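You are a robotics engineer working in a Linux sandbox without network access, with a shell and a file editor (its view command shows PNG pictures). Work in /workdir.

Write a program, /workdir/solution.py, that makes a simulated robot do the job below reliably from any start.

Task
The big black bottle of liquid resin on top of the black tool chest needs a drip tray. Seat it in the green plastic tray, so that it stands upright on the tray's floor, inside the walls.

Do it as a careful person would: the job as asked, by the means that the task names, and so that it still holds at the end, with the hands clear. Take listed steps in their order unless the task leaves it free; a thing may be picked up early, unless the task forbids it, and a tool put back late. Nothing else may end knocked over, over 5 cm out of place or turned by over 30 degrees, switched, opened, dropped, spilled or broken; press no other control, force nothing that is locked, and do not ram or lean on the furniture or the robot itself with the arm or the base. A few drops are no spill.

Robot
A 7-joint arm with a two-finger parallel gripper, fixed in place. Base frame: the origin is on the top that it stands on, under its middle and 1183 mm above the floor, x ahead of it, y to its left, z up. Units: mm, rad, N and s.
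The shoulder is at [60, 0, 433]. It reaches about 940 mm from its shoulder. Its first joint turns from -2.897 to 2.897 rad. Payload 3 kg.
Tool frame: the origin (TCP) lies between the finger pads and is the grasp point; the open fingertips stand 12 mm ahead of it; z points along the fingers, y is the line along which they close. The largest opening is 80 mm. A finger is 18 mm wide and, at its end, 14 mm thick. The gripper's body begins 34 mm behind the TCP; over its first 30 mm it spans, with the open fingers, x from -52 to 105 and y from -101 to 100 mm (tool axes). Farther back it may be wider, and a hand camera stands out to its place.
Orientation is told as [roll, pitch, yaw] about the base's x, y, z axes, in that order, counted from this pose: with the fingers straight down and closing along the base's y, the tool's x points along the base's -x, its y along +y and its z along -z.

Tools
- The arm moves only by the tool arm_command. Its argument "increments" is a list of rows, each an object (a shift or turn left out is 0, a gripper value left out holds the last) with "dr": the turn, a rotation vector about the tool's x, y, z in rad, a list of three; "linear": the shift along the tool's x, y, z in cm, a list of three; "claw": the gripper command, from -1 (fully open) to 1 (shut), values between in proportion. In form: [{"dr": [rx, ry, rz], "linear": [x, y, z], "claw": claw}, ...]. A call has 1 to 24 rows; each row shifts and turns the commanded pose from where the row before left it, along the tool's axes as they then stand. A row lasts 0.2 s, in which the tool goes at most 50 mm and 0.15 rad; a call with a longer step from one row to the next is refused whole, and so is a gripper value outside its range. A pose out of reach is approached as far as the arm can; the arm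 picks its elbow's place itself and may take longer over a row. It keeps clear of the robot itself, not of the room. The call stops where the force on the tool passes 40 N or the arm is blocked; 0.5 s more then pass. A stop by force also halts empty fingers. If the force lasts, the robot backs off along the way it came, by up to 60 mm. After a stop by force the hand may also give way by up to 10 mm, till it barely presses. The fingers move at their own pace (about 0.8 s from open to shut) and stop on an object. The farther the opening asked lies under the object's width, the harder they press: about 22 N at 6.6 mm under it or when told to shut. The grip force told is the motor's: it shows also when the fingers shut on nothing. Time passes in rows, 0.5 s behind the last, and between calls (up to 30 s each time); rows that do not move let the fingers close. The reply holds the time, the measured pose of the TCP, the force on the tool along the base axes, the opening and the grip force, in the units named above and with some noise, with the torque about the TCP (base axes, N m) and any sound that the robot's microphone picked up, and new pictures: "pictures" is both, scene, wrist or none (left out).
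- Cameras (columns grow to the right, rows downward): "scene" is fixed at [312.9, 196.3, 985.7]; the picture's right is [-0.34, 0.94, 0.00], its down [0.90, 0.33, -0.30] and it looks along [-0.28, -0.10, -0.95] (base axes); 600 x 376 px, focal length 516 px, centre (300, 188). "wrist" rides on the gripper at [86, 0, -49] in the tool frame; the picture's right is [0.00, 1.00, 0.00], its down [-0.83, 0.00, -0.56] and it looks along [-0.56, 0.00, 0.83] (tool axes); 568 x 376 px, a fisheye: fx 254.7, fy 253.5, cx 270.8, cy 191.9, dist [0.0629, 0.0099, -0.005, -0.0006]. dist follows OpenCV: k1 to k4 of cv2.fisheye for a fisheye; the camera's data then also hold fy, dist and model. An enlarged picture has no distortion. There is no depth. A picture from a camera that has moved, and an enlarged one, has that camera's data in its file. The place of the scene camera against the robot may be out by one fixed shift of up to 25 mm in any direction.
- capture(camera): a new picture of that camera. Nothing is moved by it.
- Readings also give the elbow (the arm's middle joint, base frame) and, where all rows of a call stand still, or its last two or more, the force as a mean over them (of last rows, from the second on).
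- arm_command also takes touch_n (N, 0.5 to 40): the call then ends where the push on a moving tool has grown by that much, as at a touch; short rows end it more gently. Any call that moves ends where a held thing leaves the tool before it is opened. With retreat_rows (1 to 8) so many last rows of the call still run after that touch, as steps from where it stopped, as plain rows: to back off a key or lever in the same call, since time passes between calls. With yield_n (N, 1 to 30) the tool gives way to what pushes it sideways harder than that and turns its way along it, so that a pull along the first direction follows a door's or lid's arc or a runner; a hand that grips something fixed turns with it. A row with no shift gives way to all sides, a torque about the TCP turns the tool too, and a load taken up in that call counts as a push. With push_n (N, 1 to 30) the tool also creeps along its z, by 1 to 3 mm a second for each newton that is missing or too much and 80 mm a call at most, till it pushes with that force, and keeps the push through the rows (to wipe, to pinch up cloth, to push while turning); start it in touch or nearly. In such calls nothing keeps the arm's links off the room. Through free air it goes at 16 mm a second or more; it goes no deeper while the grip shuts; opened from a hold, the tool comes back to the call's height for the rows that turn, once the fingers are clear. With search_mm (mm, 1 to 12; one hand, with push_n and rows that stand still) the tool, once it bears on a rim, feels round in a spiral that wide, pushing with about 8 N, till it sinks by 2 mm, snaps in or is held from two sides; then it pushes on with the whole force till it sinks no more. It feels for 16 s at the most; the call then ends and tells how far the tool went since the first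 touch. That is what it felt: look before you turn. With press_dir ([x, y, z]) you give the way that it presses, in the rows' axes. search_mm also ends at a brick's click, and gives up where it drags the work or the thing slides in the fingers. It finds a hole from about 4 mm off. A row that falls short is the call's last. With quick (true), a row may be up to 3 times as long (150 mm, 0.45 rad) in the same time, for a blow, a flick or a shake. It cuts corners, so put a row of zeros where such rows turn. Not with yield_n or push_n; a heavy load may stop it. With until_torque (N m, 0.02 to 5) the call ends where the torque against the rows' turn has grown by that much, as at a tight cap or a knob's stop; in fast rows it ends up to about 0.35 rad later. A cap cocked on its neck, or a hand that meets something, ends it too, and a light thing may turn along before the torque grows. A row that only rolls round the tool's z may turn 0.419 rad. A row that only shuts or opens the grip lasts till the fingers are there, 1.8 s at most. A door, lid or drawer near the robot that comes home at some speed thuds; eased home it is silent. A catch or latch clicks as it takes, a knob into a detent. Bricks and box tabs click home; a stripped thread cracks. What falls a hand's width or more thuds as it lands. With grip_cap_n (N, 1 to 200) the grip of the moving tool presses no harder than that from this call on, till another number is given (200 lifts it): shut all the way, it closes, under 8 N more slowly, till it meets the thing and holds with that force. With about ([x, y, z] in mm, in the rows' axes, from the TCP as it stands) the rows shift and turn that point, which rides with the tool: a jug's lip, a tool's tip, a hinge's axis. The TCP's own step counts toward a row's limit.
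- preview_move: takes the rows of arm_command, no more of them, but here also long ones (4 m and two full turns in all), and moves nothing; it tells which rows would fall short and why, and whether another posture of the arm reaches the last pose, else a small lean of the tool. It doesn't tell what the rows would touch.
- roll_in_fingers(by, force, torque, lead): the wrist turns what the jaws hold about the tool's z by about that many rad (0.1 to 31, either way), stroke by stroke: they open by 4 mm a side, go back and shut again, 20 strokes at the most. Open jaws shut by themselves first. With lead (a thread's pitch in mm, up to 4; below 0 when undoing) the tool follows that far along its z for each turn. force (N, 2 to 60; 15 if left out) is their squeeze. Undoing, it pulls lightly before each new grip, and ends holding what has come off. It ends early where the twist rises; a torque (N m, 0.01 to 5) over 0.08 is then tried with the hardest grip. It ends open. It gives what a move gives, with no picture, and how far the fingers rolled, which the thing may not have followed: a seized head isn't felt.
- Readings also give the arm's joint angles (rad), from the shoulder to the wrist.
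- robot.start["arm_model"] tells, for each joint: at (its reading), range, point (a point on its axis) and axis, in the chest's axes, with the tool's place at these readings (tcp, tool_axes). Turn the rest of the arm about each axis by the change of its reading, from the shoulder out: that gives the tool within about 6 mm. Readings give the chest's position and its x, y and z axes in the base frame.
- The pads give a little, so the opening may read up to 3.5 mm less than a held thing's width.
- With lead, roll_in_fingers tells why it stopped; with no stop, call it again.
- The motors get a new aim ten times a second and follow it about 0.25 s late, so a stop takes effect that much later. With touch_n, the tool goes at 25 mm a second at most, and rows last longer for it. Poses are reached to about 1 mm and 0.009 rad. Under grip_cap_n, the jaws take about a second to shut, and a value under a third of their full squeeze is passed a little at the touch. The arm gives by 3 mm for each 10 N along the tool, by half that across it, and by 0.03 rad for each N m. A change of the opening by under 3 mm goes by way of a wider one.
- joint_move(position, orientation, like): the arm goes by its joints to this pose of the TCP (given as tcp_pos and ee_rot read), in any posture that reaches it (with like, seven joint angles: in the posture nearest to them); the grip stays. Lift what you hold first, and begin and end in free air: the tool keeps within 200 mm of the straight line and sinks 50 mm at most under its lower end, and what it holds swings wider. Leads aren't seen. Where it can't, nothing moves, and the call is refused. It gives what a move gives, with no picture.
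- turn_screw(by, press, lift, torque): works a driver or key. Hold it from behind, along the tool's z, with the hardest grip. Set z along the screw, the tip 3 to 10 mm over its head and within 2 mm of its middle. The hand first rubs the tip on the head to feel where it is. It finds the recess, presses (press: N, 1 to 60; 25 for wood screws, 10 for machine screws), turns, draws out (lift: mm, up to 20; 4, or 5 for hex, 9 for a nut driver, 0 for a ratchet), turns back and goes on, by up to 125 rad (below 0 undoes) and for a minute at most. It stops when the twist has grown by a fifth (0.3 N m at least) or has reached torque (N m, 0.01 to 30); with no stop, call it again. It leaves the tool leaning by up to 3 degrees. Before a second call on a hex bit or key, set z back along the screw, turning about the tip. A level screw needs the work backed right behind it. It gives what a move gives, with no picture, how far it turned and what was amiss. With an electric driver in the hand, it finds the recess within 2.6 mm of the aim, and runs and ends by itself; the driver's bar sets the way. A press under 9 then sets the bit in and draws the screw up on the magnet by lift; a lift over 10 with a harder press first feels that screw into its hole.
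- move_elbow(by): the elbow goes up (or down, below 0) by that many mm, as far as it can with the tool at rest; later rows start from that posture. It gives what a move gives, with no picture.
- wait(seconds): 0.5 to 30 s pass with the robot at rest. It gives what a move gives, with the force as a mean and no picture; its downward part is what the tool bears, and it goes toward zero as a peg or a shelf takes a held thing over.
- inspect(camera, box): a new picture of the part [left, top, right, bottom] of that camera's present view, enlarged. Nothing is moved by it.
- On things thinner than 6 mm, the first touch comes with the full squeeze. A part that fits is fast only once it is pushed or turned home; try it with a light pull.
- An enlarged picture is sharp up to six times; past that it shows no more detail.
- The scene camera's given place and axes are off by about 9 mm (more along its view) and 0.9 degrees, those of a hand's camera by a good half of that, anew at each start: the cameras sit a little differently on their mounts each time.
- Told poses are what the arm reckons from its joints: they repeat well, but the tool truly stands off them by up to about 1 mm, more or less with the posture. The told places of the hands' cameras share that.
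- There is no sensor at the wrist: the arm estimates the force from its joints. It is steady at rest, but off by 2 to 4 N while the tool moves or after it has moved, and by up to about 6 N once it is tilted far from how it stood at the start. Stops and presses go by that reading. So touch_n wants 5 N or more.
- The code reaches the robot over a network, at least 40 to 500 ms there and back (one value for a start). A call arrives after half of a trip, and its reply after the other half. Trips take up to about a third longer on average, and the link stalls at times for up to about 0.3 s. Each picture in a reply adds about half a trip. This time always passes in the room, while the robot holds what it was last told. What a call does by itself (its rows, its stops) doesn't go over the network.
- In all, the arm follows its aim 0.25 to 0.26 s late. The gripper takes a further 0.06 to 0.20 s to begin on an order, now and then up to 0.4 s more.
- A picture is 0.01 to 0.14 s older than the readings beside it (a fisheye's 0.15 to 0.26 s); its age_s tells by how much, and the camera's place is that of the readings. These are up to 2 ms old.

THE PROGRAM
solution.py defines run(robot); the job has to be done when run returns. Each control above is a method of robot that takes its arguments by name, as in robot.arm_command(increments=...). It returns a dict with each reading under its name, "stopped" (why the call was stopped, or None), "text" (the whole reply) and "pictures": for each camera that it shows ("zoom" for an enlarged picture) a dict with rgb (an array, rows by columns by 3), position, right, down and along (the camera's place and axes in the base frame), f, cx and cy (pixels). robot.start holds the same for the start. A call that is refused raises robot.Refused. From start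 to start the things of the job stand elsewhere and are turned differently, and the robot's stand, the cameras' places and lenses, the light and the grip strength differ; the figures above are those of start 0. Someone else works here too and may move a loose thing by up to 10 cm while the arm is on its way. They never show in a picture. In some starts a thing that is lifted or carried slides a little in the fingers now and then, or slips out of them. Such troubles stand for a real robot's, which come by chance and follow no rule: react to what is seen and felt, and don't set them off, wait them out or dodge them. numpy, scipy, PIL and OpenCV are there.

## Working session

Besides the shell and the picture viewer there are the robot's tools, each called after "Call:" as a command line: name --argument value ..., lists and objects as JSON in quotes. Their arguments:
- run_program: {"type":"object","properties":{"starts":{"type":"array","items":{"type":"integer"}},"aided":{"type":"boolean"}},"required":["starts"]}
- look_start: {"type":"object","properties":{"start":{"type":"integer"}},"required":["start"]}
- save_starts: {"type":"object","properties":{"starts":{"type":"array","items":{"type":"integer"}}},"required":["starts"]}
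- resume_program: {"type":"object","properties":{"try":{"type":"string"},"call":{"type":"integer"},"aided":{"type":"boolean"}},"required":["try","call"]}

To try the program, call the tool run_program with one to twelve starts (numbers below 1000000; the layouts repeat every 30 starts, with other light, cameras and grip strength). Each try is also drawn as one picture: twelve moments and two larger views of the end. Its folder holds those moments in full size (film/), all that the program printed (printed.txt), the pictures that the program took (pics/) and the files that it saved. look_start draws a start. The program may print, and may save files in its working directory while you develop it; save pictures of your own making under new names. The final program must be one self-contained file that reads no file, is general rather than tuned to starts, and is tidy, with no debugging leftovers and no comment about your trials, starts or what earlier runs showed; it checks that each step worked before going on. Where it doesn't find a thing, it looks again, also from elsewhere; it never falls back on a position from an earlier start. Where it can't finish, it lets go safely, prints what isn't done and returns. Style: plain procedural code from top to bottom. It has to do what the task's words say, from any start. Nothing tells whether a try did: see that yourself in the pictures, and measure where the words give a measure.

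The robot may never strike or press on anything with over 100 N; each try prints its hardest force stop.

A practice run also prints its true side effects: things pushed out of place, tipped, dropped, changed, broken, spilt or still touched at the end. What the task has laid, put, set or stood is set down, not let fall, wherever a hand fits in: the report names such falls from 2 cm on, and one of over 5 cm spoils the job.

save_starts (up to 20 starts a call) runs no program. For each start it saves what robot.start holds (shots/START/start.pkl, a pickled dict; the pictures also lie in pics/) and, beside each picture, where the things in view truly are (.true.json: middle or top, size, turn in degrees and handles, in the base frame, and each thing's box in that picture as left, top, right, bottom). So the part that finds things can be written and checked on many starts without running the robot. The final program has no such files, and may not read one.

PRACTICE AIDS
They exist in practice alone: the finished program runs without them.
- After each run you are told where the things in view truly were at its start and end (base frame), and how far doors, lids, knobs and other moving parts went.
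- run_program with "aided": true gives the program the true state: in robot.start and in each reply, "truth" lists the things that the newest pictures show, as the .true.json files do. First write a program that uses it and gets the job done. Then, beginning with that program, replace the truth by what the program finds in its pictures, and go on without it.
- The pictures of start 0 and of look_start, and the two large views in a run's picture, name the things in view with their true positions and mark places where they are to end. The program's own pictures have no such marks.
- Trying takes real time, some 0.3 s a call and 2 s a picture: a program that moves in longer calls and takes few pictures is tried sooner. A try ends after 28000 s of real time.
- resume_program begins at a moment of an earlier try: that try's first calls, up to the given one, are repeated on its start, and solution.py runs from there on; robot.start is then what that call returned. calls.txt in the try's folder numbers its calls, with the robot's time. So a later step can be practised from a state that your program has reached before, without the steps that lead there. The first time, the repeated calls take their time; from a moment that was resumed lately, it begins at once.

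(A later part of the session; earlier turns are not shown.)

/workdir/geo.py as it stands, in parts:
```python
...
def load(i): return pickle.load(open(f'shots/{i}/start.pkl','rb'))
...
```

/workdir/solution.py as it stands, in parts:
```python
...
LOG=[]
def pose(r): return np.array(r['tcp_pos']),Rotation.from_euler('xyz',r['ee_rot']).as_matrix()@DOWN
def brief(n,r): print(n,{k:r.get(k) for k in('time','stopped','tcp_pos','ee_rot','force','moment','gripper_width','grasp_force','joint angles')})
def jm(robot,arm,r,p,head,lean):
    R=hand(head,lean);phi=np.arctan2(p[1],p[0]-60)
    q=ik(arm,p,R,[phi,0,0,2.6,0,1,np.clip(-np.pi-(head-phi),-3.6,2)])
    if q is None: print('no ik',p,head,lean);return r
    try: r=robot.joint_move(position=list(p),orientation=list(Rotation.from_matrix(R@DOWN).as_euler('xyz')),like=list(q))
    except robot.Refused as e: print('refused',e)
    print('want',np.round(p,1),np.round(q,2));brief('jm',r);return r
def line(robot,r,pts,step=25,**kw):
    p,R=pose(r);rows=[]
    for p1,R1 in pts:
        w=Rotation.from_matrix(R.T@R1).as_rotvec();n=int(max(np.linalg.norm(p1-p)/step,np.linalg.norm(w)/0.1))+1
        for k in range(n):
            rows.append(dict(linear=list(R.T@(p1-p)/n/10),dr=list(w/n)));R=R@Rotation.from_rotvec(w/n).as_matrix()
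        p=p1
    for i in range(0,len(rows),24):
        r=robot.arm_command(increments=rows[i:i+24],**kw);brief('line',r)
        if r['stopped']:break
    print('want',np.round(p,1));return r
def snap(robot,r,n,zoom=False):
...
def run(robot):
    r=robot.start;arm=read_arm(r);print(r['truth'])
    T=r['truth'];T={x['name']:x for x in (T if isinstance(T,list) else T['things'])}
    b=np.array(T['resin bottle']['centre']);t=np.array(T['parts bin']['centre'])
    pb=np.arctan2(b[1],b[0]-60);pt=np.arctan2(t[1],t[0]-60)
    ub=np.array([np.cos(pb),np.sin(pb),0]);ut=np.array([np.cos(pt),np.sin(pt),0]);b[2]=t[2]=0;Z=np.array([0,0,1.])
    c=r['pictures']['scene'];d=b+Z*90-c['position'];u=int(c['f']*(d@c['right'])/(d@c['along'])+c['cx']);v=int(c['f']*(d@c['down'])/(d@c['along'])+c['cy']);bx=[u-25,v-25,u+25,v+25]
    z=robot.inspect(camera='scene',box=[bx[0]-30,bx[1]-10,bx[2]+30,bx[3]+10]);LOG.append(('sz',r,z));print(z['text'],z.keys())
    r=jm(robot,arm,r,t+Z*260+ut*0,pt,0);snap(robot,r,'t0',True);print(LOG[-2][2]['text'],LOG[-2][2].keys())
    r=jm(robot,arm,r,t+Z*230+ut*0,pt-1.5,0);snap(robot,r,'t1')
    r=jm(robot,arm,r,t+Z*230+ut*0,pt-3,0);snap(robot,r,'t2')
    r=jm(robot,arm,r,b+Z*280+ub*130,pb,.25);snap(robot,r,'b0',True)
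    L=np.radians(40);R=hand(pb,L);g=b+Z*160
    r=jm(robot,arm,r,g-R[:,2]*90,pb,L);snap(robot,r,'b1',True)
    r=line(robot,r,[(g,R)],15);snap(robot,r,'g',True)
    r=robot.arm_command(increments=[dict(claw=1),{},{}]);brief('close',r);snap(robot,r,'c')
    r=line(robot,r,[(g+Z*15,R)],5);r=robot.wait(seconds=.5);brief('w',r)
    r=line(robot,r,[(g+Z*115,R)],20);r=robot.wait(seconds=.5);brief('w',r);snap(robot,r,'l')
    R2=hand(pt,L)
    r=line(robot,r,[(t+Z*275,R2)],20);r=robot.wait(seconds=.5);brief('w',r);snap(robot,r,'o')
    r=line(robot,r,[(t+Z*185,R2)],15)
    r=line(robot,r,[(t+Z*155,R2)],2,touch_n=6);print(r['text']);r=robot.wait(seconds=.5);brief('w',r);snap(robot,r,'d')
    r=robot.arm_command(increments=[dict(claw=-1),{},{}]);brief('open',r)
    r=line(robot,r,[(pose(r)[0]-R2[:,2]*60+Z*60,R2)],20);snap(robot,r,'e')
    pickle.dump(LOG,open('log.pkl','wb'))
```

View /tmp/o.png

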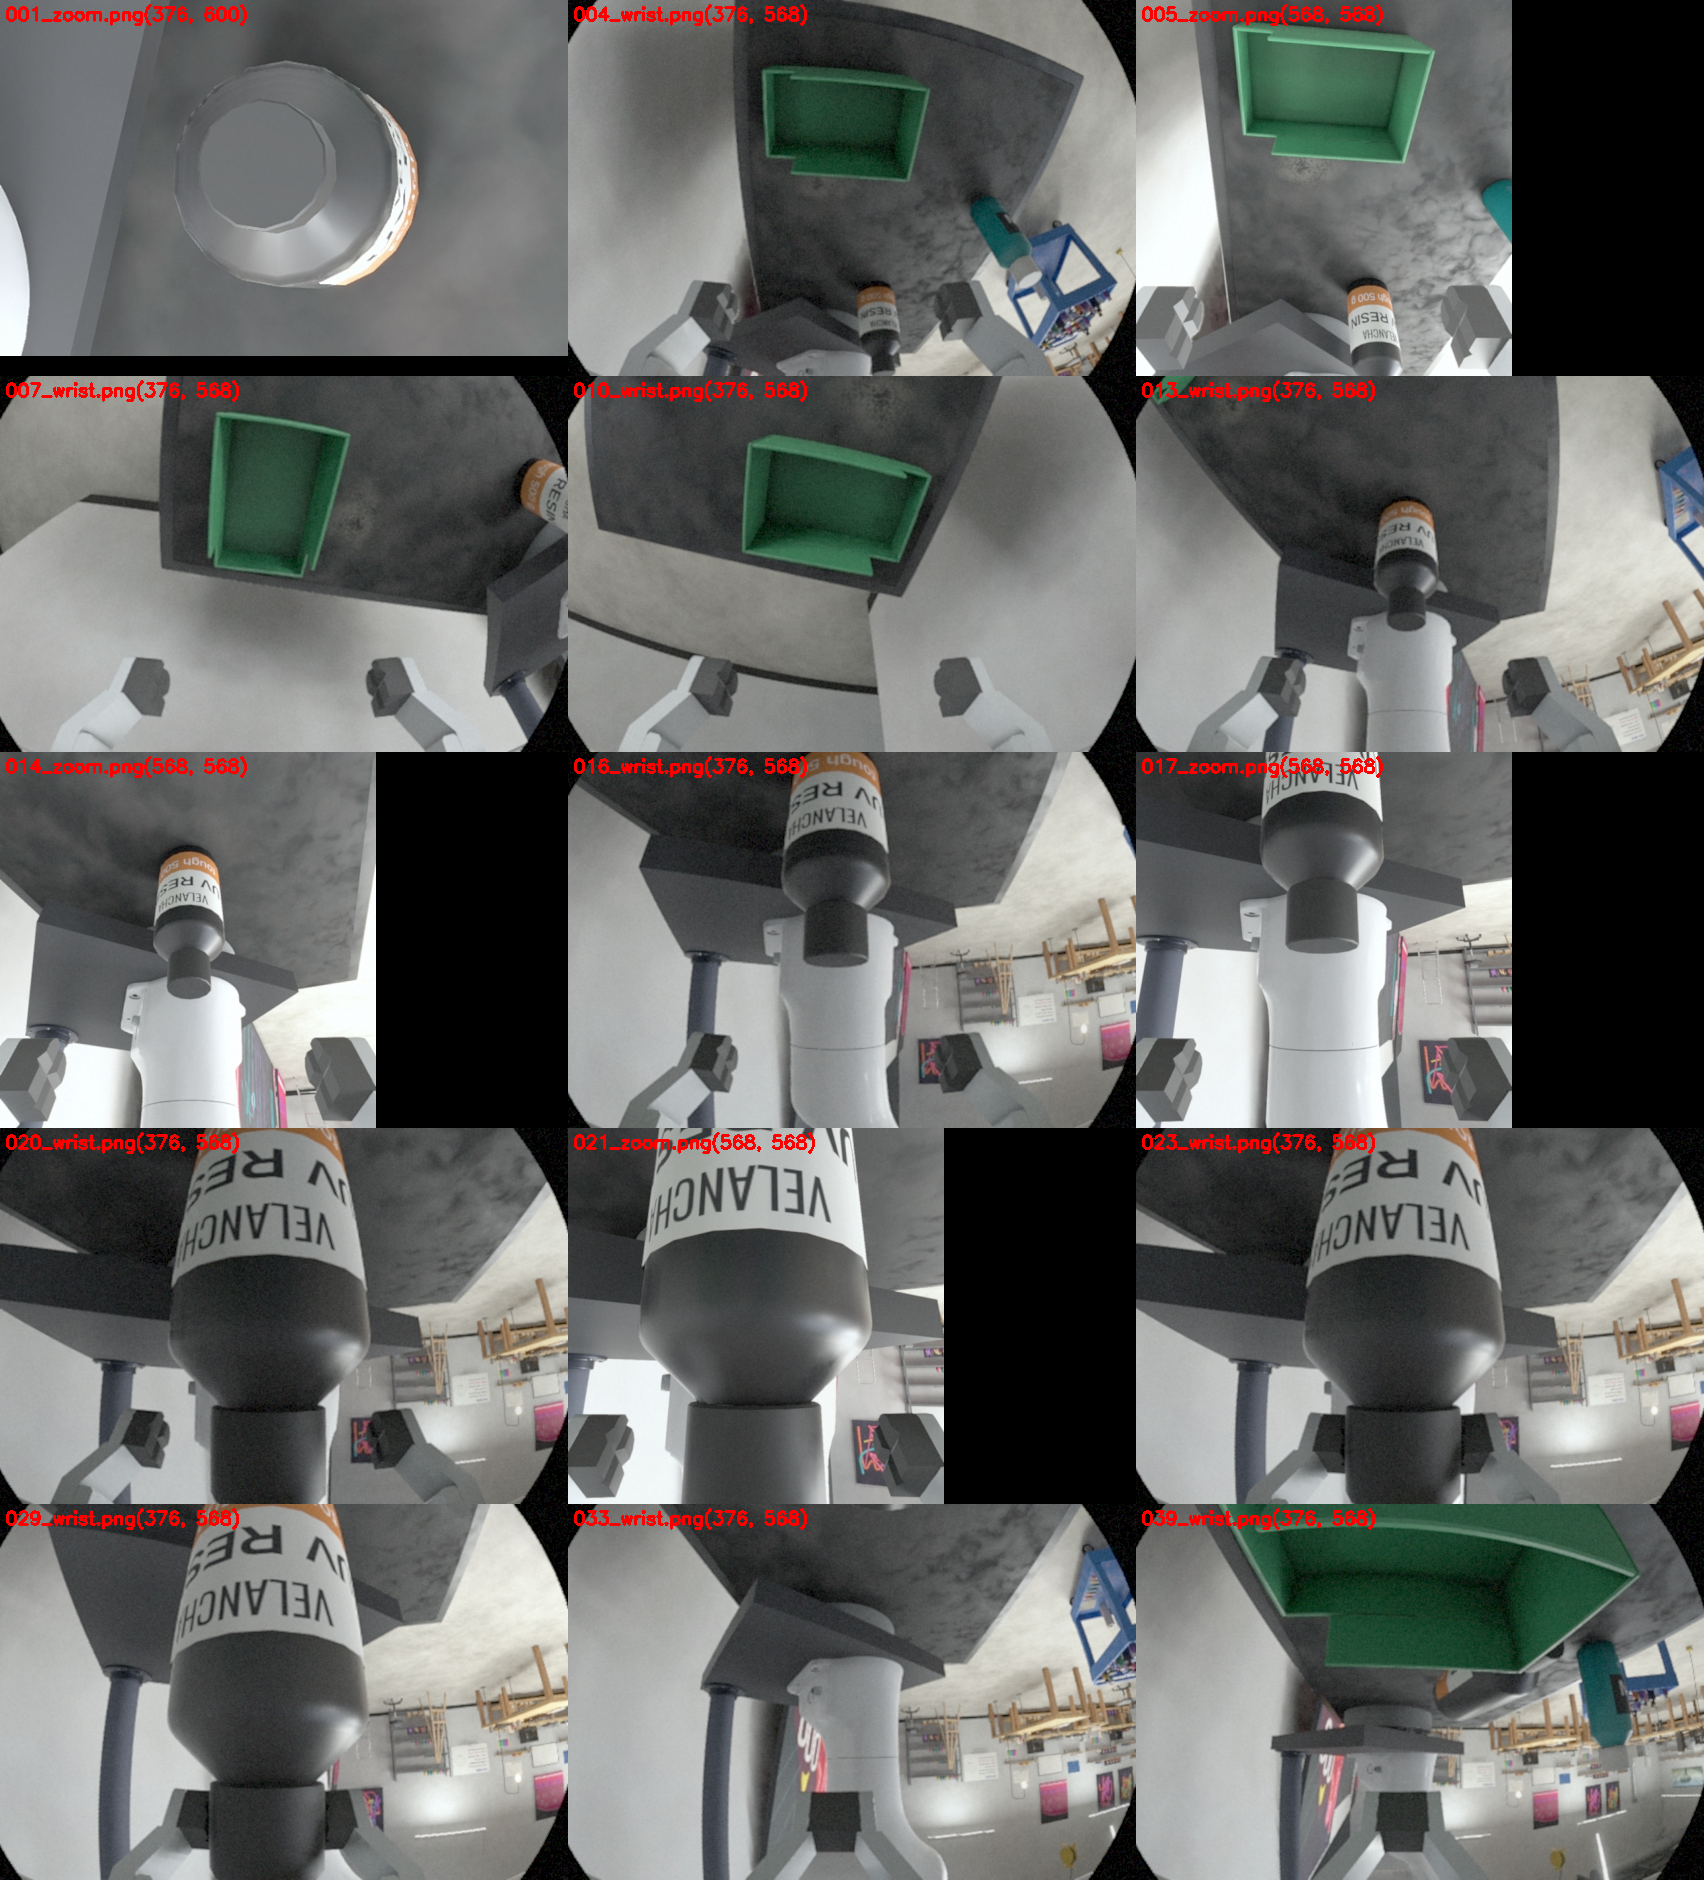

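```bash
cd /workdir; python3 - <<'E'
s=open('solution.py').read()
s=s.replace("def brief(n,r): print(n,{k:r.get(k) for k in('time','stopped','tcp_pos','ee_rot','force','moment','gripper_width','grasp_force','joint angles')})",
"def brief(n,r):\n    open('trace.txt','a').write(str((n,[r.get(k) for k in('time','stopped','tcp_pos','ee_rot','force','moment','gripper_width','grasp_force','joint angles')]))+'\\n')\n    if r['stopped']: print(n,r['time'],r['stopped'][:70],r['tcp_pos'])")
s=s.replace("print('want',np.round(p,1),np.round(q,2));","").replace("print('want',np.round(p,1));","").replace(";print(r['truth'])","").replace(";print(z['text'],z.keys())","").replace(";print(LOG[-2][2]['text'],LOG[-2][2].keys())","").replace("print(r['text']);","")
open('solution.py','w').write(s)
E
```

```text
(no output)
```

Call:
run_program --starts '[1,7,10,11,13,19,20,26]' --aided true

```text
start 1: the program ran to its end; ended at 51 s after 34 calls; force stops 0; side effects: none; picture: runs/006_start1/film.png
truly, at the start (base frame, mm): resin bottle middle [236.0, 156.0, 88.0], turned 70.0 degrees; parts bin middle [337.0, 354.0, 38.0], turned 82.0 degrees
truly, at the end (base frame, mm): resin bottle middle [233.0, 151.0, 88.0], turned 65.0 degrees; parts bin middle [337.0, 354.0, 38.0], turned 82.0 degrees
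line 32.9 stopped in row 6: the held thing left the tool; the commanded pose is  [235.8, 155.3, 264.0]

start 7: the program ran to its end; ended at 47 s after 34 calls; force stops 0; side effects: none; picture: runs/006_start7/film.png
truly, at the start (base frame, mm): resin bottle middle [243.0, 43.0, 88.0], turned 15.0 degrees; parts bin middle [517.0, 134.0, 38.0], turned -101.0 degrees
truly, at the end (base frame, mm): resin bottle middle [518.0, 134.0, 90.0], turned 19.0 degrees; parts bin middle [517.0, 134.0, 38.0], turned -101.0 degrees; acrylic paint bottle middle [455.0, -82.0, 75.0], turned 19.0 degrees
truly, parts that move: tool chest sixth drawer slides from 0 (shut) to 360 (open) mm: 0 at the start, 0 to 0 on the way, 0 at the end
line 41.3 stopped in row 13: the force on the tool changed by as much as was ask [516.6, 133.6, 163.3]

start 10: the program ran to its end; ended at 45 s after 34 calls; force stops 0; side effects: none; picture: runs/006_start10/film.png
truly, at the start (base frame, mm): resin bottle middle [62.0, -250.0, 88.0], turned -155.0 degrees; parts bin middle [48.0, -558.0, 38.0], turned 125.0 degrees; acrylic paint bottle middle [-132.0, -496.0, 75.0], turned -71.0 degrees
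truly, at the end (base frame, mm): resin bottle middle [47.0, -559.0, 90.0], turned -157.0 degrees; parts bin middle [48.0, -558.0, 38.0], turned 125.0 degrees; acrylic paint bottle middle [-132.0, -496.0, 75.0], turned -71.0 degrees
truly, parts that move: tool chest sixth drawer slides from 0 (shut) to 360 (open) mm: 0 at the start, 0 to 0 on the way, 0 at the end
line 39.6 stopped in row 14: the force on the tool changed by as much as was ask [47.6, -559.2, 162.8]

start 11: the program ran to its end; ended at 48 s after 34 calls; force stops 0; side effects: none; picture: runs/006_start11/film.png
truly, at the start (base frame, mm): resin bottle middle [260.0, -11.0, 88.0], turned 9.0 degrees; parts bin middle [391.0, 309.0, 38.0], turned -165.0 degrees
truly, at the end (base frame, mm): resin bottle middle [391.0, 309.0, 90.0], turned 55.0 degrees; parts bin middle [391.0, 309.0, 38.0], turned -165.0 degrees; acrylic paint bottle middle [544.0, 216.0, 75.0], turned 64.0 degrees
truly, parts that move: tool chest sixth drawer slides from 0 (shut) to 360 (open) mm: 0 at the start, 0 to 0 on the way, 0 at the end
line 42.2 stopped in row 14: the force on the tool changed by as much as was ask [390.6, 310.0, 163.0]

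start 13: the program ran to its end; ended at 46 s after 34 calls; force stops 0; side effects: none; picture: runs/006_start13/film.png
truly, at the start (base frame, mm): resin bottle middle [-2.0, -186.0, 88.0], turned -72.0 degrees; parts bin middle [59.0, -468.0, 38.0], turned 170.0 degrees; acrylic paint bottle middle [-182.0, -404.0, 75.0], turned -71.0 degrees
truly, at the end (base frame, mm): resin bottle middle [59.0, -468.0, 90.0], turned -54.0 degrees; parts bin middle [59.0, -468.0, 38.0], turned 170.0 degrees; acrylic paint bottle middle [-182.0, -404.0, 75.0], turned -71.0 degrees
truly, parts that move: tool chest sixth drawer slides from 0 (shut) to 360 (open) mm: 0 at the start, 0 to 0 on the way, 0 at the end
line 40.1 stopped in row 14: the force on the tool changed by as much as was ask [59.2, -468.2, 162.7]

start 19: the program ran to its end; ended at 43 s after 34 calls; force stops 0; side effects: none; picture: runs/006_start19/film.png
truly, at the start (base frame, mm): resin bottle middle [313.0, 63.0, 88.0], turned 110.0 degrees; parts bin middle [340.0, 350.0, 38.0], turned -45.0 degrees
truly, at the end (base frame, mm): resin bottle middle [341.0, 348.0, 90.0], turned 148.0 degrees; parts bin middle [340.0, 350.0, 38.0], turned -45.0 degrees; acrylic paint bottle middle [540.0, 353.0, 75.0], turned 64.0 degrees
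truly, parts that move: tool chest sixth drawer slides from 0 (shut) to 360 (open) mm: 0 at the start, 0 to 0 on the way, 0 at the end; tool chest fifth drawer slides from 0 (shut) to 360 (open) mm: 0 at the start, 0 to 0 on the way, 0 at the end
line 37.9 stopped in row 14: the force on the tool changed by as much as was ask [340.6, 349.7, 163.2]

start 20: the program ran to its end; ended at 37 s after 31 calls; force stops 0; side effects: none; picture: runs/006_start20/film.png
truly, at the start (base frame, mm): resin bottle middle [314.0, -38.0, 88.0], turned 69.0 degrees; parts bin middle [218.0, 206.0, 38.0], turned -149.0 degrees
truly, at the end (base frame, mm): resin bottle middle [218.0, 208.0, 90.0], turned 130.0 degrees; parts bin middle [218.0, 206.0, 38.0], turned -149.0 degrees; acrylic paint bottle middle [598.0, 270.0, 75.0], turned 64.0 degrees
truly, parts that move: tool chest sixth drawer slides from 0 (shut) to 360 (open) mm: 0 at the start, 0 to 0 on the way, 0 at the end; tool chest fifth drawer slides from 0 (shut) to 360 (open) mm: 0 at the start, 0 to 0 on the way, 0 at the end
no ik [218. 206. 260.] 0.916509811879995 0
no ik [218. 206. 230.] -0.583490188120005 0
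no ik [218. 206. 230.] -2.083490188120005 0
line 31.1 stopped in row 13: the force on the tool changed by as much as was ask [217.7, 206.6, 163.0]

start 26: the program ran to its end; ended at 55 s after 34 calls; force stops 0; side effects: none; picture: runs/006_start26/film.png
truly, at the start (base frame, mm): resin bottle middle [286.0, 126.0, 88.0], turned -125.0 degrees; parts bin middle [364.0, 376.0, 38.0], turned -42.0 degrees
truly, at the end (base frame, mm): resin bottle middle [365.0, 375.0, 90.0], turned -103.0 degrees; parts bin middle [363.0, 376.0, 38.0], turned -42.0 degrees; acrylic paint bottle middle [485.0, 298.0, 75.0], turned 64.0 degrees
truly, parts that move: tool chest sixth drawer slides from 0 (shut) to 360 (open) mm: 0 at the start, 0 to 0 on the way, 0 at the end
line 47.7 stopped in row 15: the force on the tool changed by as much as was ask [365.3, 376.2, 162.7]
```

```bash
cd /workdir; for s in 1 7 26; do echo == $s; tail -n +6 runs/006_start$s/trace.txt | sed "s/stopped in row \([0-9]*\): \(.\{25\}\)[^\[]*/\1 \2 /" ; done; python3 - <<'E'
import pickle,cv2,numpy as np
L=[]
for s in (1,7,10,11,13,26):
    log=pickle.load(open(f'runs/006_start{s}/log.pkl','rb'))
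    row=[]
    for n,r,c in log:
        if n in('b0z','b1z','c','l','d'):
            im=list(c['pictures'].values())[0]['rgb'][:,:,::-1]
            im=cv2.resize(im,(300,300) if 'z' in n else (453,300),interpolation=cv2.INTER_AREA);row.append(im)
    L.append(np.hstack(row))
cv2.imwrite('/tmp/o.png',(255*(np.vstack(L)/255.)**.6).astype('u1'))
E
```

```text
== 1
('line', [25.1, None, [236.8, 155.8, 160.3], [0.0, -0.7, -2.416], [0.7, 2.0, -0.2], [-0.18, 0.12, 0.15], 79.9, 0.1, [0.723, 0.168, 0.0, 2.745, -0.002, 0.929, -3.143]])
('close', [27.8, None, [236.7, 155.9, 160.4], [-0.002, -0.7, -2.414], [0.0, 0.7, 0.4], [0.06, 0.12, 0.13], 39.1, 29.7, [0.723, 0.168, 0.002, 2.745, -0.002, 0.929, -3.143]])
('line', [29.6, None, [235.5, 157.0, 175.1], [0.0, -0.698, -2.415], [0.0, 1.8, -5.2], [-0.07, 0.02, 0.11], 39.1, 30.5, [0.721, 0.113, 0.007, 2.754, 0.0, 0.972, -3.14]])
('w', [30.8, None, [235.3, 156.7, 174.9], [0.0, -0.7, -2.416], [0.2, 1.1, -5.3], [-0.05, 0.04, 0.14], 39.1, 30.4, [0.721, 0.115, 0.007, 2.754, 0.0, 0.972, -3.14]])
('line', [32.9, '6 the held thing left the t [235.8, 155.3, 264.0], [-0.002, -0.688, -2.414], [0.6, 0.9, 1.0], [0.0, 0.0, 0.08], 0.0, 22.7, [0.71, -0.188, 0.014, 2.761, 0.002, 1.257, -3.147]])
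('w', [34.2, None, [235.7, 155.3, 263.7], [-0.002, -0.689, -2.414], [0.9, 1.6, 1.8], [-0.03, 0.04, 0.15], 0.0, 22.0, [0.712, -0.188, 0.014, 2.761, 0.002, 1.257, -3.147]])
('line', [37.7, None, [336.6, 353.9, 274.8], [0.005, -0.696, -2.241], [0.0, 0.8, 1.1], [-0.03, 0.05, 0.26], 0.0, 22.1, [0.791, 0.347, 0.124, 2.009, -0.033, 1.485, -3.107]])
('w', [39.0, None, [336.7, 354.0, 275.2], [0.005, -0.695, -2.241], [0.1, 1.1, 0.5], [-0.06, 0.07, 0.29], 0.0, 21.7, [0.791, 0.346, 0.124, 2.011, -0.033, 1.484, -3.107]])
('line', [41.5, None, [336.7, 354.2, 184.2], [-0.007, -0.7, -2.226], [-0.4, 1.1, 2.1], [-0.06, -0.1, 0.25], 0.0, 22.6, [0.806, 0.52, 0.103, 2.014, -0.045, 1.311, -3.11]])
('line', [45.3, None, [337.1, 354.1, 154.9], [0.004, -0.7, -2.234], [-0.1, 1.2, 2.8], [0.03, -0.11, 0.14], 0.0, 22.1, [0.806, 0.583, 0.105, 2.002, -0.061, 1.26, -3.096]])
('w', [46.6, None, [337.0, 354.1, 155.0], [0.004, -0.7, -2.234], [0.0, 1.7, 2.6], [0.05, -0.07, 0.16], 0.0, 22.1, [0.806, 0.583, 0.105, 2.002, -0.061, 1.26, -3.096]])
('open', [48.9, None, [337.1, 354.1, 154.9], [0.003, -0.7, -2.241], [0.0, 0.8, 1.3], [0.05, -0.02, 0.18], 79.9, 0.1, [0.805, 0.583, 0.105, 2.002, -0.056, 1.26, -3.093]])
('line', [50.9, None, [360.4, 384.7, 261.1], [0.004, -0.697, -2.232], [0.9, 0.2, -1.1], [-0.14, 0.27, 0.07], 79.9, 0.1, [0.808, 0.471, 0.112, 1.852, -0.044, 1.518, -3.108]])
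== 7
('line', [22.7, None, [242.2, 43.5, 160.3], [0.003, -0.707, -2.918], [0.3, 0.5, 1.6], [-0.05, 0.06, -0.08], 80.1, 0.1, [0.267, 0.091, -0.033, 2.887, 0.009, 0.869, -3.142]])
('close', [25.1, None, [242.6, 43.2, 160.0], [0.002, -0.705, -2.918], [-0.2, 1.8, 1.4], [-0.18, 0.15, -0.04], 39.2, 30.9, [0.267, 0.093, -0.035, 2.887, 0.007, 0.869, -3.142]])
('line', [26.8, None, [242.6, 42.5, 175.2], [0.002, -0.705, -2.909], [-0.5, 1.6, -6.7], [-0.31, 0.31, -0.13], 39.2, 31.1, [0.265, 0.026, -0.035, 2.896, -0.003, 0.923, -3.142]])
('w', [28.0, None, [242.7, 42.5, 175.1], [0.002, -0.705, -2.909], [-0.7, 1.4, -6.6], [-0.3, 0.26, -0.14], 39.2, 30.7, [0.265, 0.026, -0.033, 2.896, -0.003, 0.923, -3.142]])
('line', [29.6, None, [242.4, 43.6, 275.1], [-0.002, -0.693, -2.906], [-0.4, 0.6, -5.3], [-0.26, -0.01, -0.12], 39.2, 31.0, [0.232, -0.367, 0.002, 2.897, 0.0, 1.304, -3.143]])
('w', [30.8, None, [242.5, 43.6, 274.7], [-0.002, -0.693, -2.906], [-0.6, 1.2, -6.0], [-0.35, 0.02, -0.09], 39.2, 31.2, [0.232, -0.365, 0.002, 2.897, 0.002, 1.302, -3.143]])
('line', [34.7, None, [517.6, 132.9, 274.8], [0.0, -0.7, -2.862], [-0.9, 1.5, -4.9], [-0.28, -0.09, 0.04], 39.2, 30.7, [0.25, 0.419, 0.035, 1.894, -0.009, 1.531, -3.131]])
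('w', [35.9, None, [517.2, 132.9, 274.9], [0.0, -0.7, -2.862], [-0.3, 2.2, -4.5], [-0.3, -0.04, 0.03], 39.2, 30.7, [0.25, 0.417, 0.035, 1.895, -0.009, 1.529, -3.131]])
('line', [38.0, None, [517.5, 134.3, 185.2], [-0.001, -0.696, -2.855], [-1.4, 1.9, -5.4], [-0.41, 0.02, 0.15], 39.2, 30.7, [0.239, 0.578, 0.049, 1.904, -0.023, 1.358, -3.124]])
('line', [41.3, "13 the force on the tool cha [516.6, 133.6, 163.3], [0.0, -0.698, -2.857], [0.0, 1.3, -1.6], [-0.27, 0.02, 0.09], 39.2, 31.4, [0.237, 0.62, 0.051, 1.901, -0.028, 1.319, -3.121]])
('w', [42.5, None, [516.6, 133.7, 163.3], [0.0, -0.698, -2.857], [-0.2, 1.5, -2.0], [-0.29, 0.01, 0.1], 39.2, 30.3, [0.237, 0.62, 0.051, 1.901, -0.028, 1.319, -3.121]])
('open', [44.8, None, [516.9, 133.8, 163.3], [-0.009, -0.697, -2.85], [-0.1, 1.8, 0.3], [-0.25, 0.11, 0.09], 80.1, 0.1, [0.234, 0.62, 0.052, 1.901, -0.024, 1.318, -3.126]])
('line', [46.6, None, [554.5, 145.6, 269.9], [0.0, -0.698, -2.857], [0.6, 2.3, 0.5], [-0.34, 0.08, 0.03], 80.1, 0.0, [0.222, 0.534, 0.075, 1.723, -0.03, 1.587, -3.117]])
== 26
('line', [25.0, None, [285.8, 126.4, 159.6], [0.0, -0.7, -2.627], [1.1, 1.1, 0.9], [0.02, 0.09, 0.15], 80.0, 0.1, [0.483, 0.211, 0.026, 2.672, -0.009, 0.958, -3.136]])
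('close', [28.2, None, [286.2, 126.6, 159.7], [0.0, -0.7, -2.627], [3.4, 0.4, -2.0], [-0.07, 0.42, 0.06], 39.0, 20.5, [0.483, 0.211, 0.026, 2.672, -0.009, 0.958, -3.136]])
('line', [30.5, None, [285.8, 125.8, 174.8], [0.0, -0.7, -2.635], [-1.3, 0.1, -8.2], [-0.06, 0.13, 0.1], 39.0, 19.9, [0.478, 0.159, 0.028, 2.681, -0.003, 1.002, -3.136]])
('w', [31.9, None, [285.8, 125.9, 174.8], [0.0, -0.7, -2.635], [-0.7, 0.9, -7.5], [-0.09, 0.12, 0.13], 39.0, 19.9, [0.478, 0.159, 0.028, 2.681, -0.003, 1.0, -3.136]])
('line', [34.0, None, [285.6, 126.2, 275.7], [0.0, -0.697, -2.635], [1.5, 0.4, -6.4], [-0.06, 0.09, 0.0], 39.0, 20.0, [0.473, -0.148, 0.037, 2.677, 0.007, 1.309, -3.145]])
('w', [35.4, None, [285.5, 126.1, 275.3], [0.0, -0.697, -2.635], [1.5, 0.5, -5.5], [0.01, 0.05, 0.02], 39.0, 20.5, [0.473, -0.147, 0.037, 2.676, 0.007, 1.307, -3.145]])
('line', [39.6, None, [364.0, 376.0, 275.1], [0.0, -0.696, -2.251], [0.9, 0.4, -5.7], [0.02, 0.06, 0.07], 39.0, 20.1, [0.674, 0.445, 0.239, 1.868, -0.079, 1.539, -3.074]])
('w', [41.0, None, [363.9, 375.8, 275.3], [0.0, -0.694, -2.252], [1.0, 0.4, -5.5], [0.04, 0.07, 0.07], 39.0, 19.7, [0.674, 0.443, 0.239, 1.869, -0.077, 1.538, -3.074]])
('line', [43.9, None, [364.5, 375.4, 185.2], [0.0, -0.694, -2.252], [-0.2, 1.3, -4.5], [0.03, -0.07, 0.18], 39.0, 19.6, [0.702, 0.602, 0.202, 1.876, -0.101, 1.372, -3.063]])
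('line', [47.7, "15 the force on the tool cha [365.3, 376.2, 162.7], [-0.002, -0.698, -2.252], [0.3, 1.1, -2.0], [0.06, -0.13, 0.18], 39.0, 20.3, [0.702, 0.653, 0.202, 1.861, -0.113, 1.342, -3.058]])
('w', [49.1, None, [365.3, 376.1, 162.7], [-0.002, -0.698, -2.252], [0.5, 0.7, -2.6], [0.05, -0.09, 0.15], 39.0, 20.3, [0.702, 0.653, 0.202, 1.861, -0.113, 1.342, -3.058]])
('open', [51.7, None, [364.6, 375.8, 162.5], [-0.001, -0.697, -2.251], [1.2, 0.3, -0.9], [-0.1, -0.02, 0.11], 80.0, 0.1, [0.7, 0.651, 0.204, 1.866, -0.113, 1.339, -3.058]])
('line', [53.8, None, [388.8, 406.3, 268.3], [-0.001, -0.697, -2.251], [0.3, 1.0, -2.0], [-0.15, 0.14, 0.17], 80.0, 0.1, [0.684, 0.567, 0.241, 1.689, -0.098, 1.599, -3.063]])
```

View /tmp/o.png

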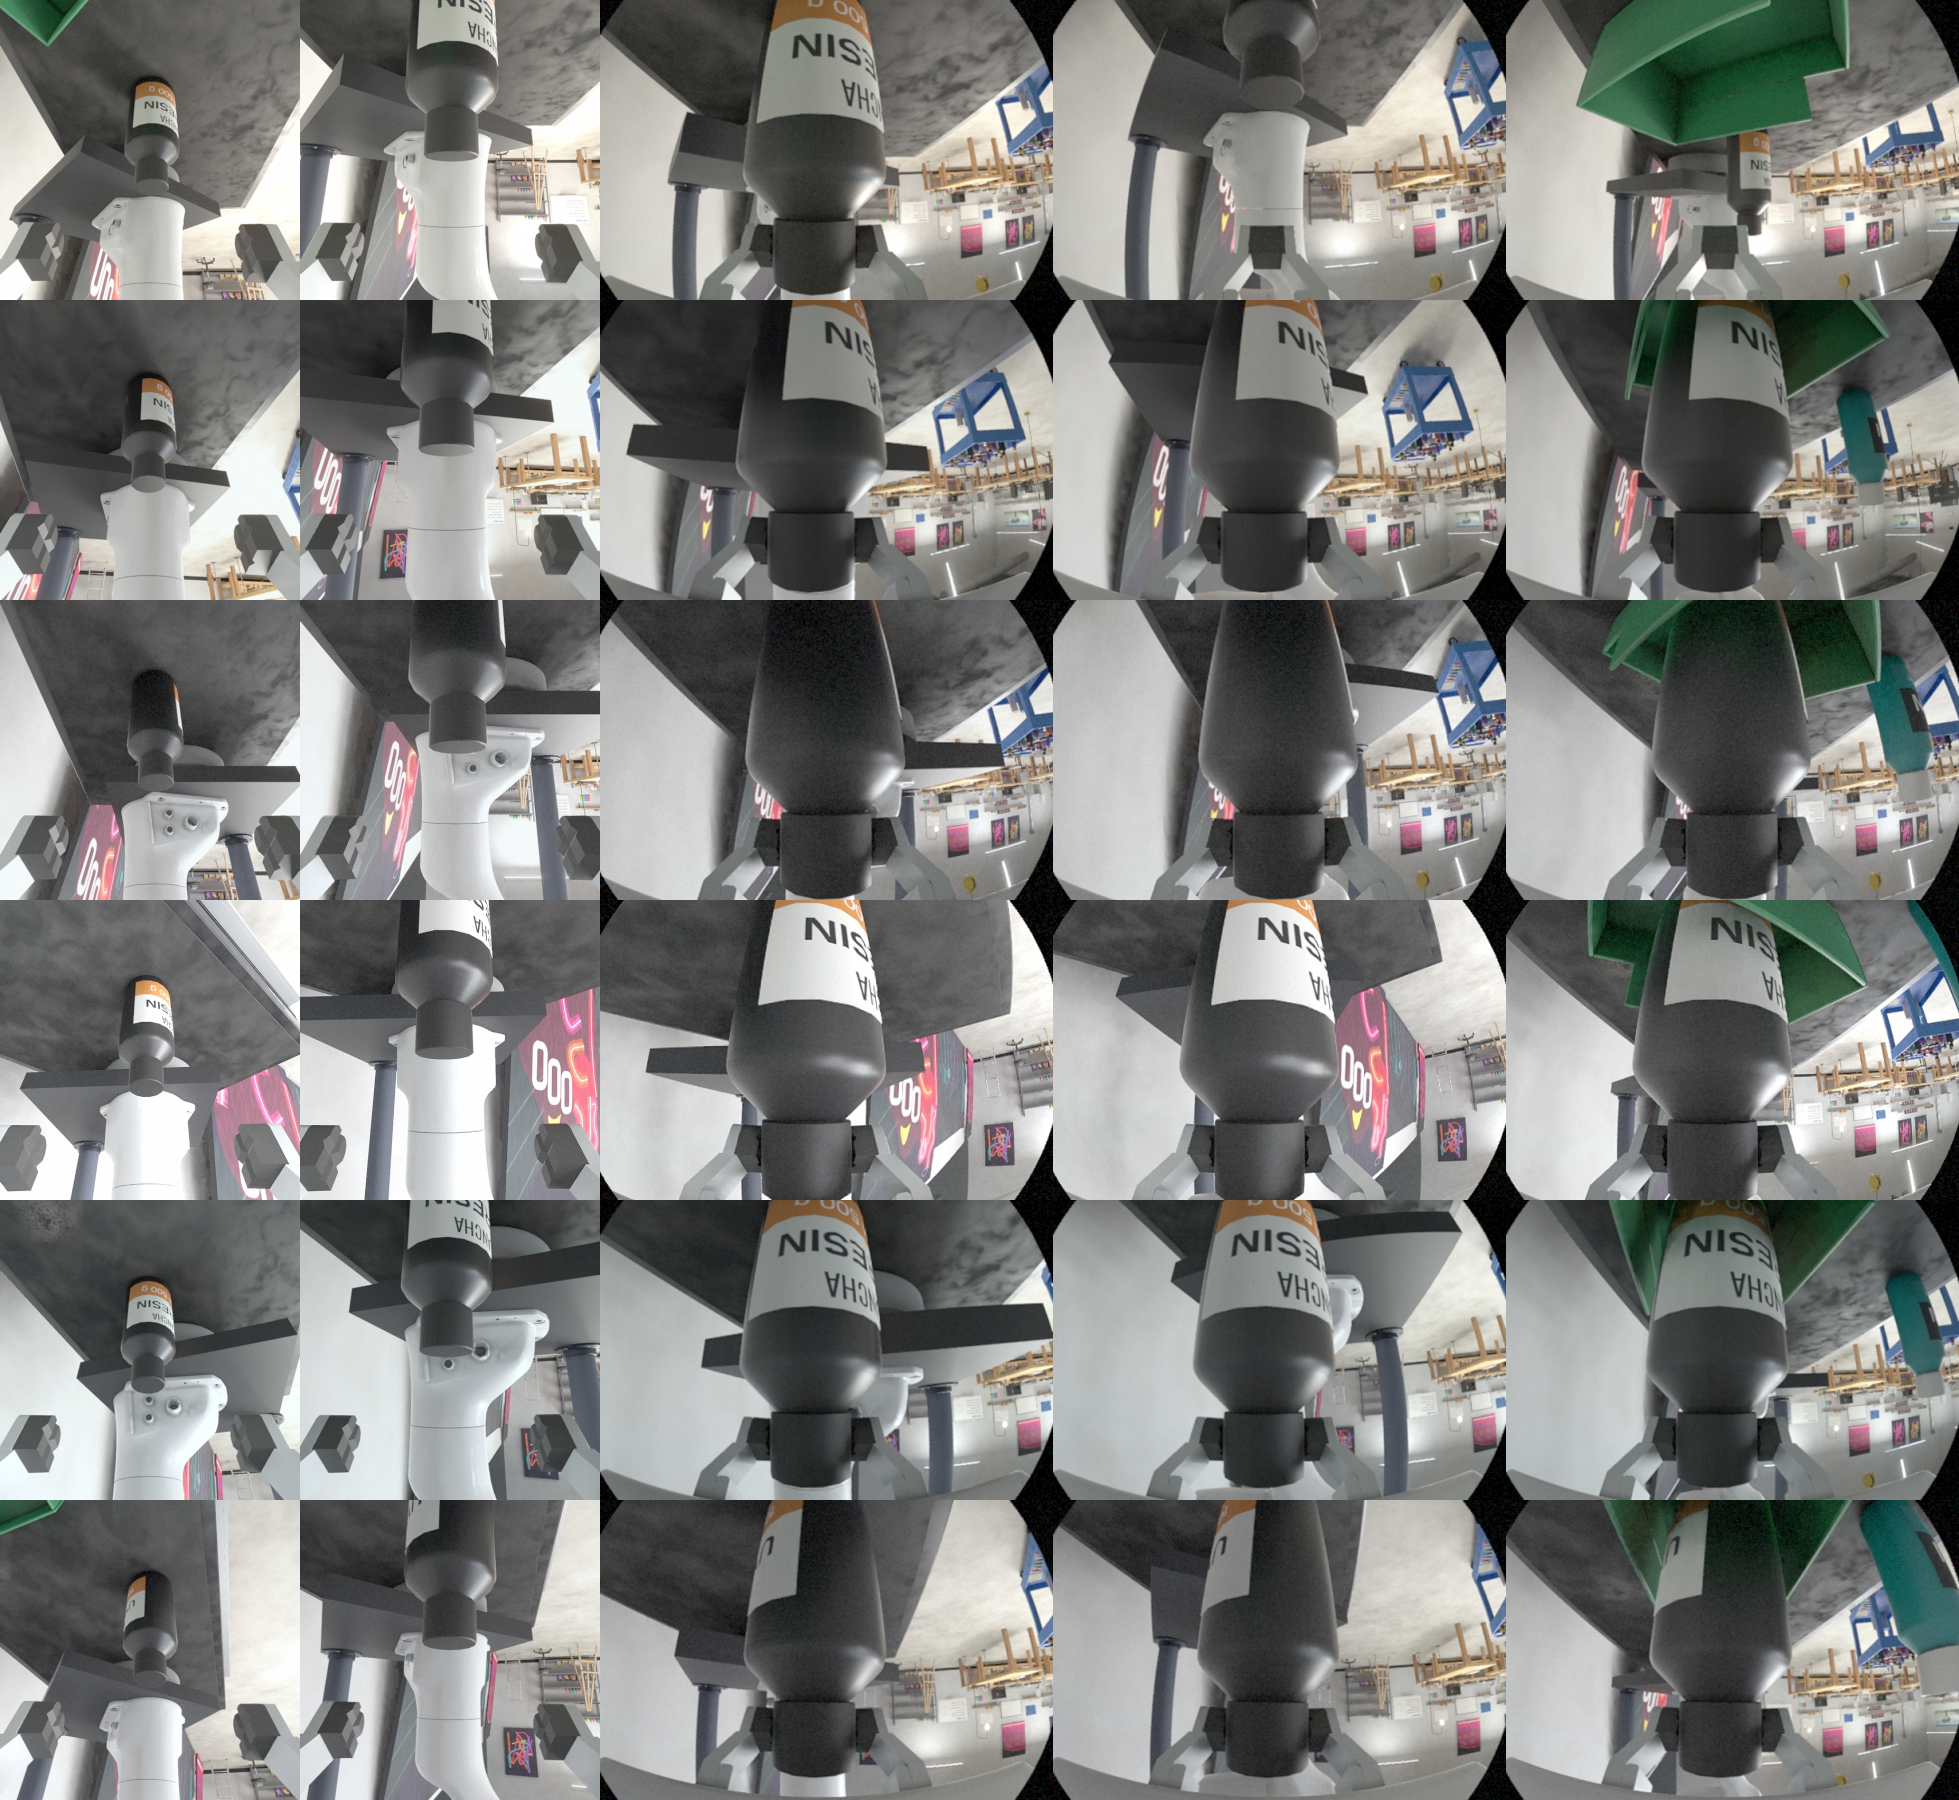

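```bash
cd /workdir; python3 - <<'E'
import pickle,cv2,numpy as np
log=pickle.load(open('runs/005_start8/log.pkl','rb'))
D={n:list(c['pictures'].values())[0] for n,r,c in log}
log=pickle.load(open('runs/006_start11/log.pkl','rb'))
E={n:list(c['pictures'].values())[0] for n,r,c in log}
print({k:v for k,v in D['t0z'].items() if k!='rgb'})
a=cv2.resize(D['t0z']['rgb'][20:270,130:480,::-1],None,fx=3,fy=3,interpolation=cv2.INTER_CUBIC)
b=cv2.resize(E['gz']['rgb'][:,:,::-1],(750,750),interpolation=cv2.INTER_CUBIC)
cv2.imwrite('/tmp/o.png',(255*(np.hstack([a,b])/255.)**.7).astype('u1'))
E
```

```text
{'position': array([422.8, 469.6, 309. ]), 'right': array([ 0.7907, -0.6123, -0.0026]), 'down': array([-0.5057, -0.6553,  0.5611]), 'along': array([-0.3452, -0.4423, -0.8278]), 'f': 426.2, 'cx': 285.8, 'cy': 264.2, 'age_s': 0.234}
```

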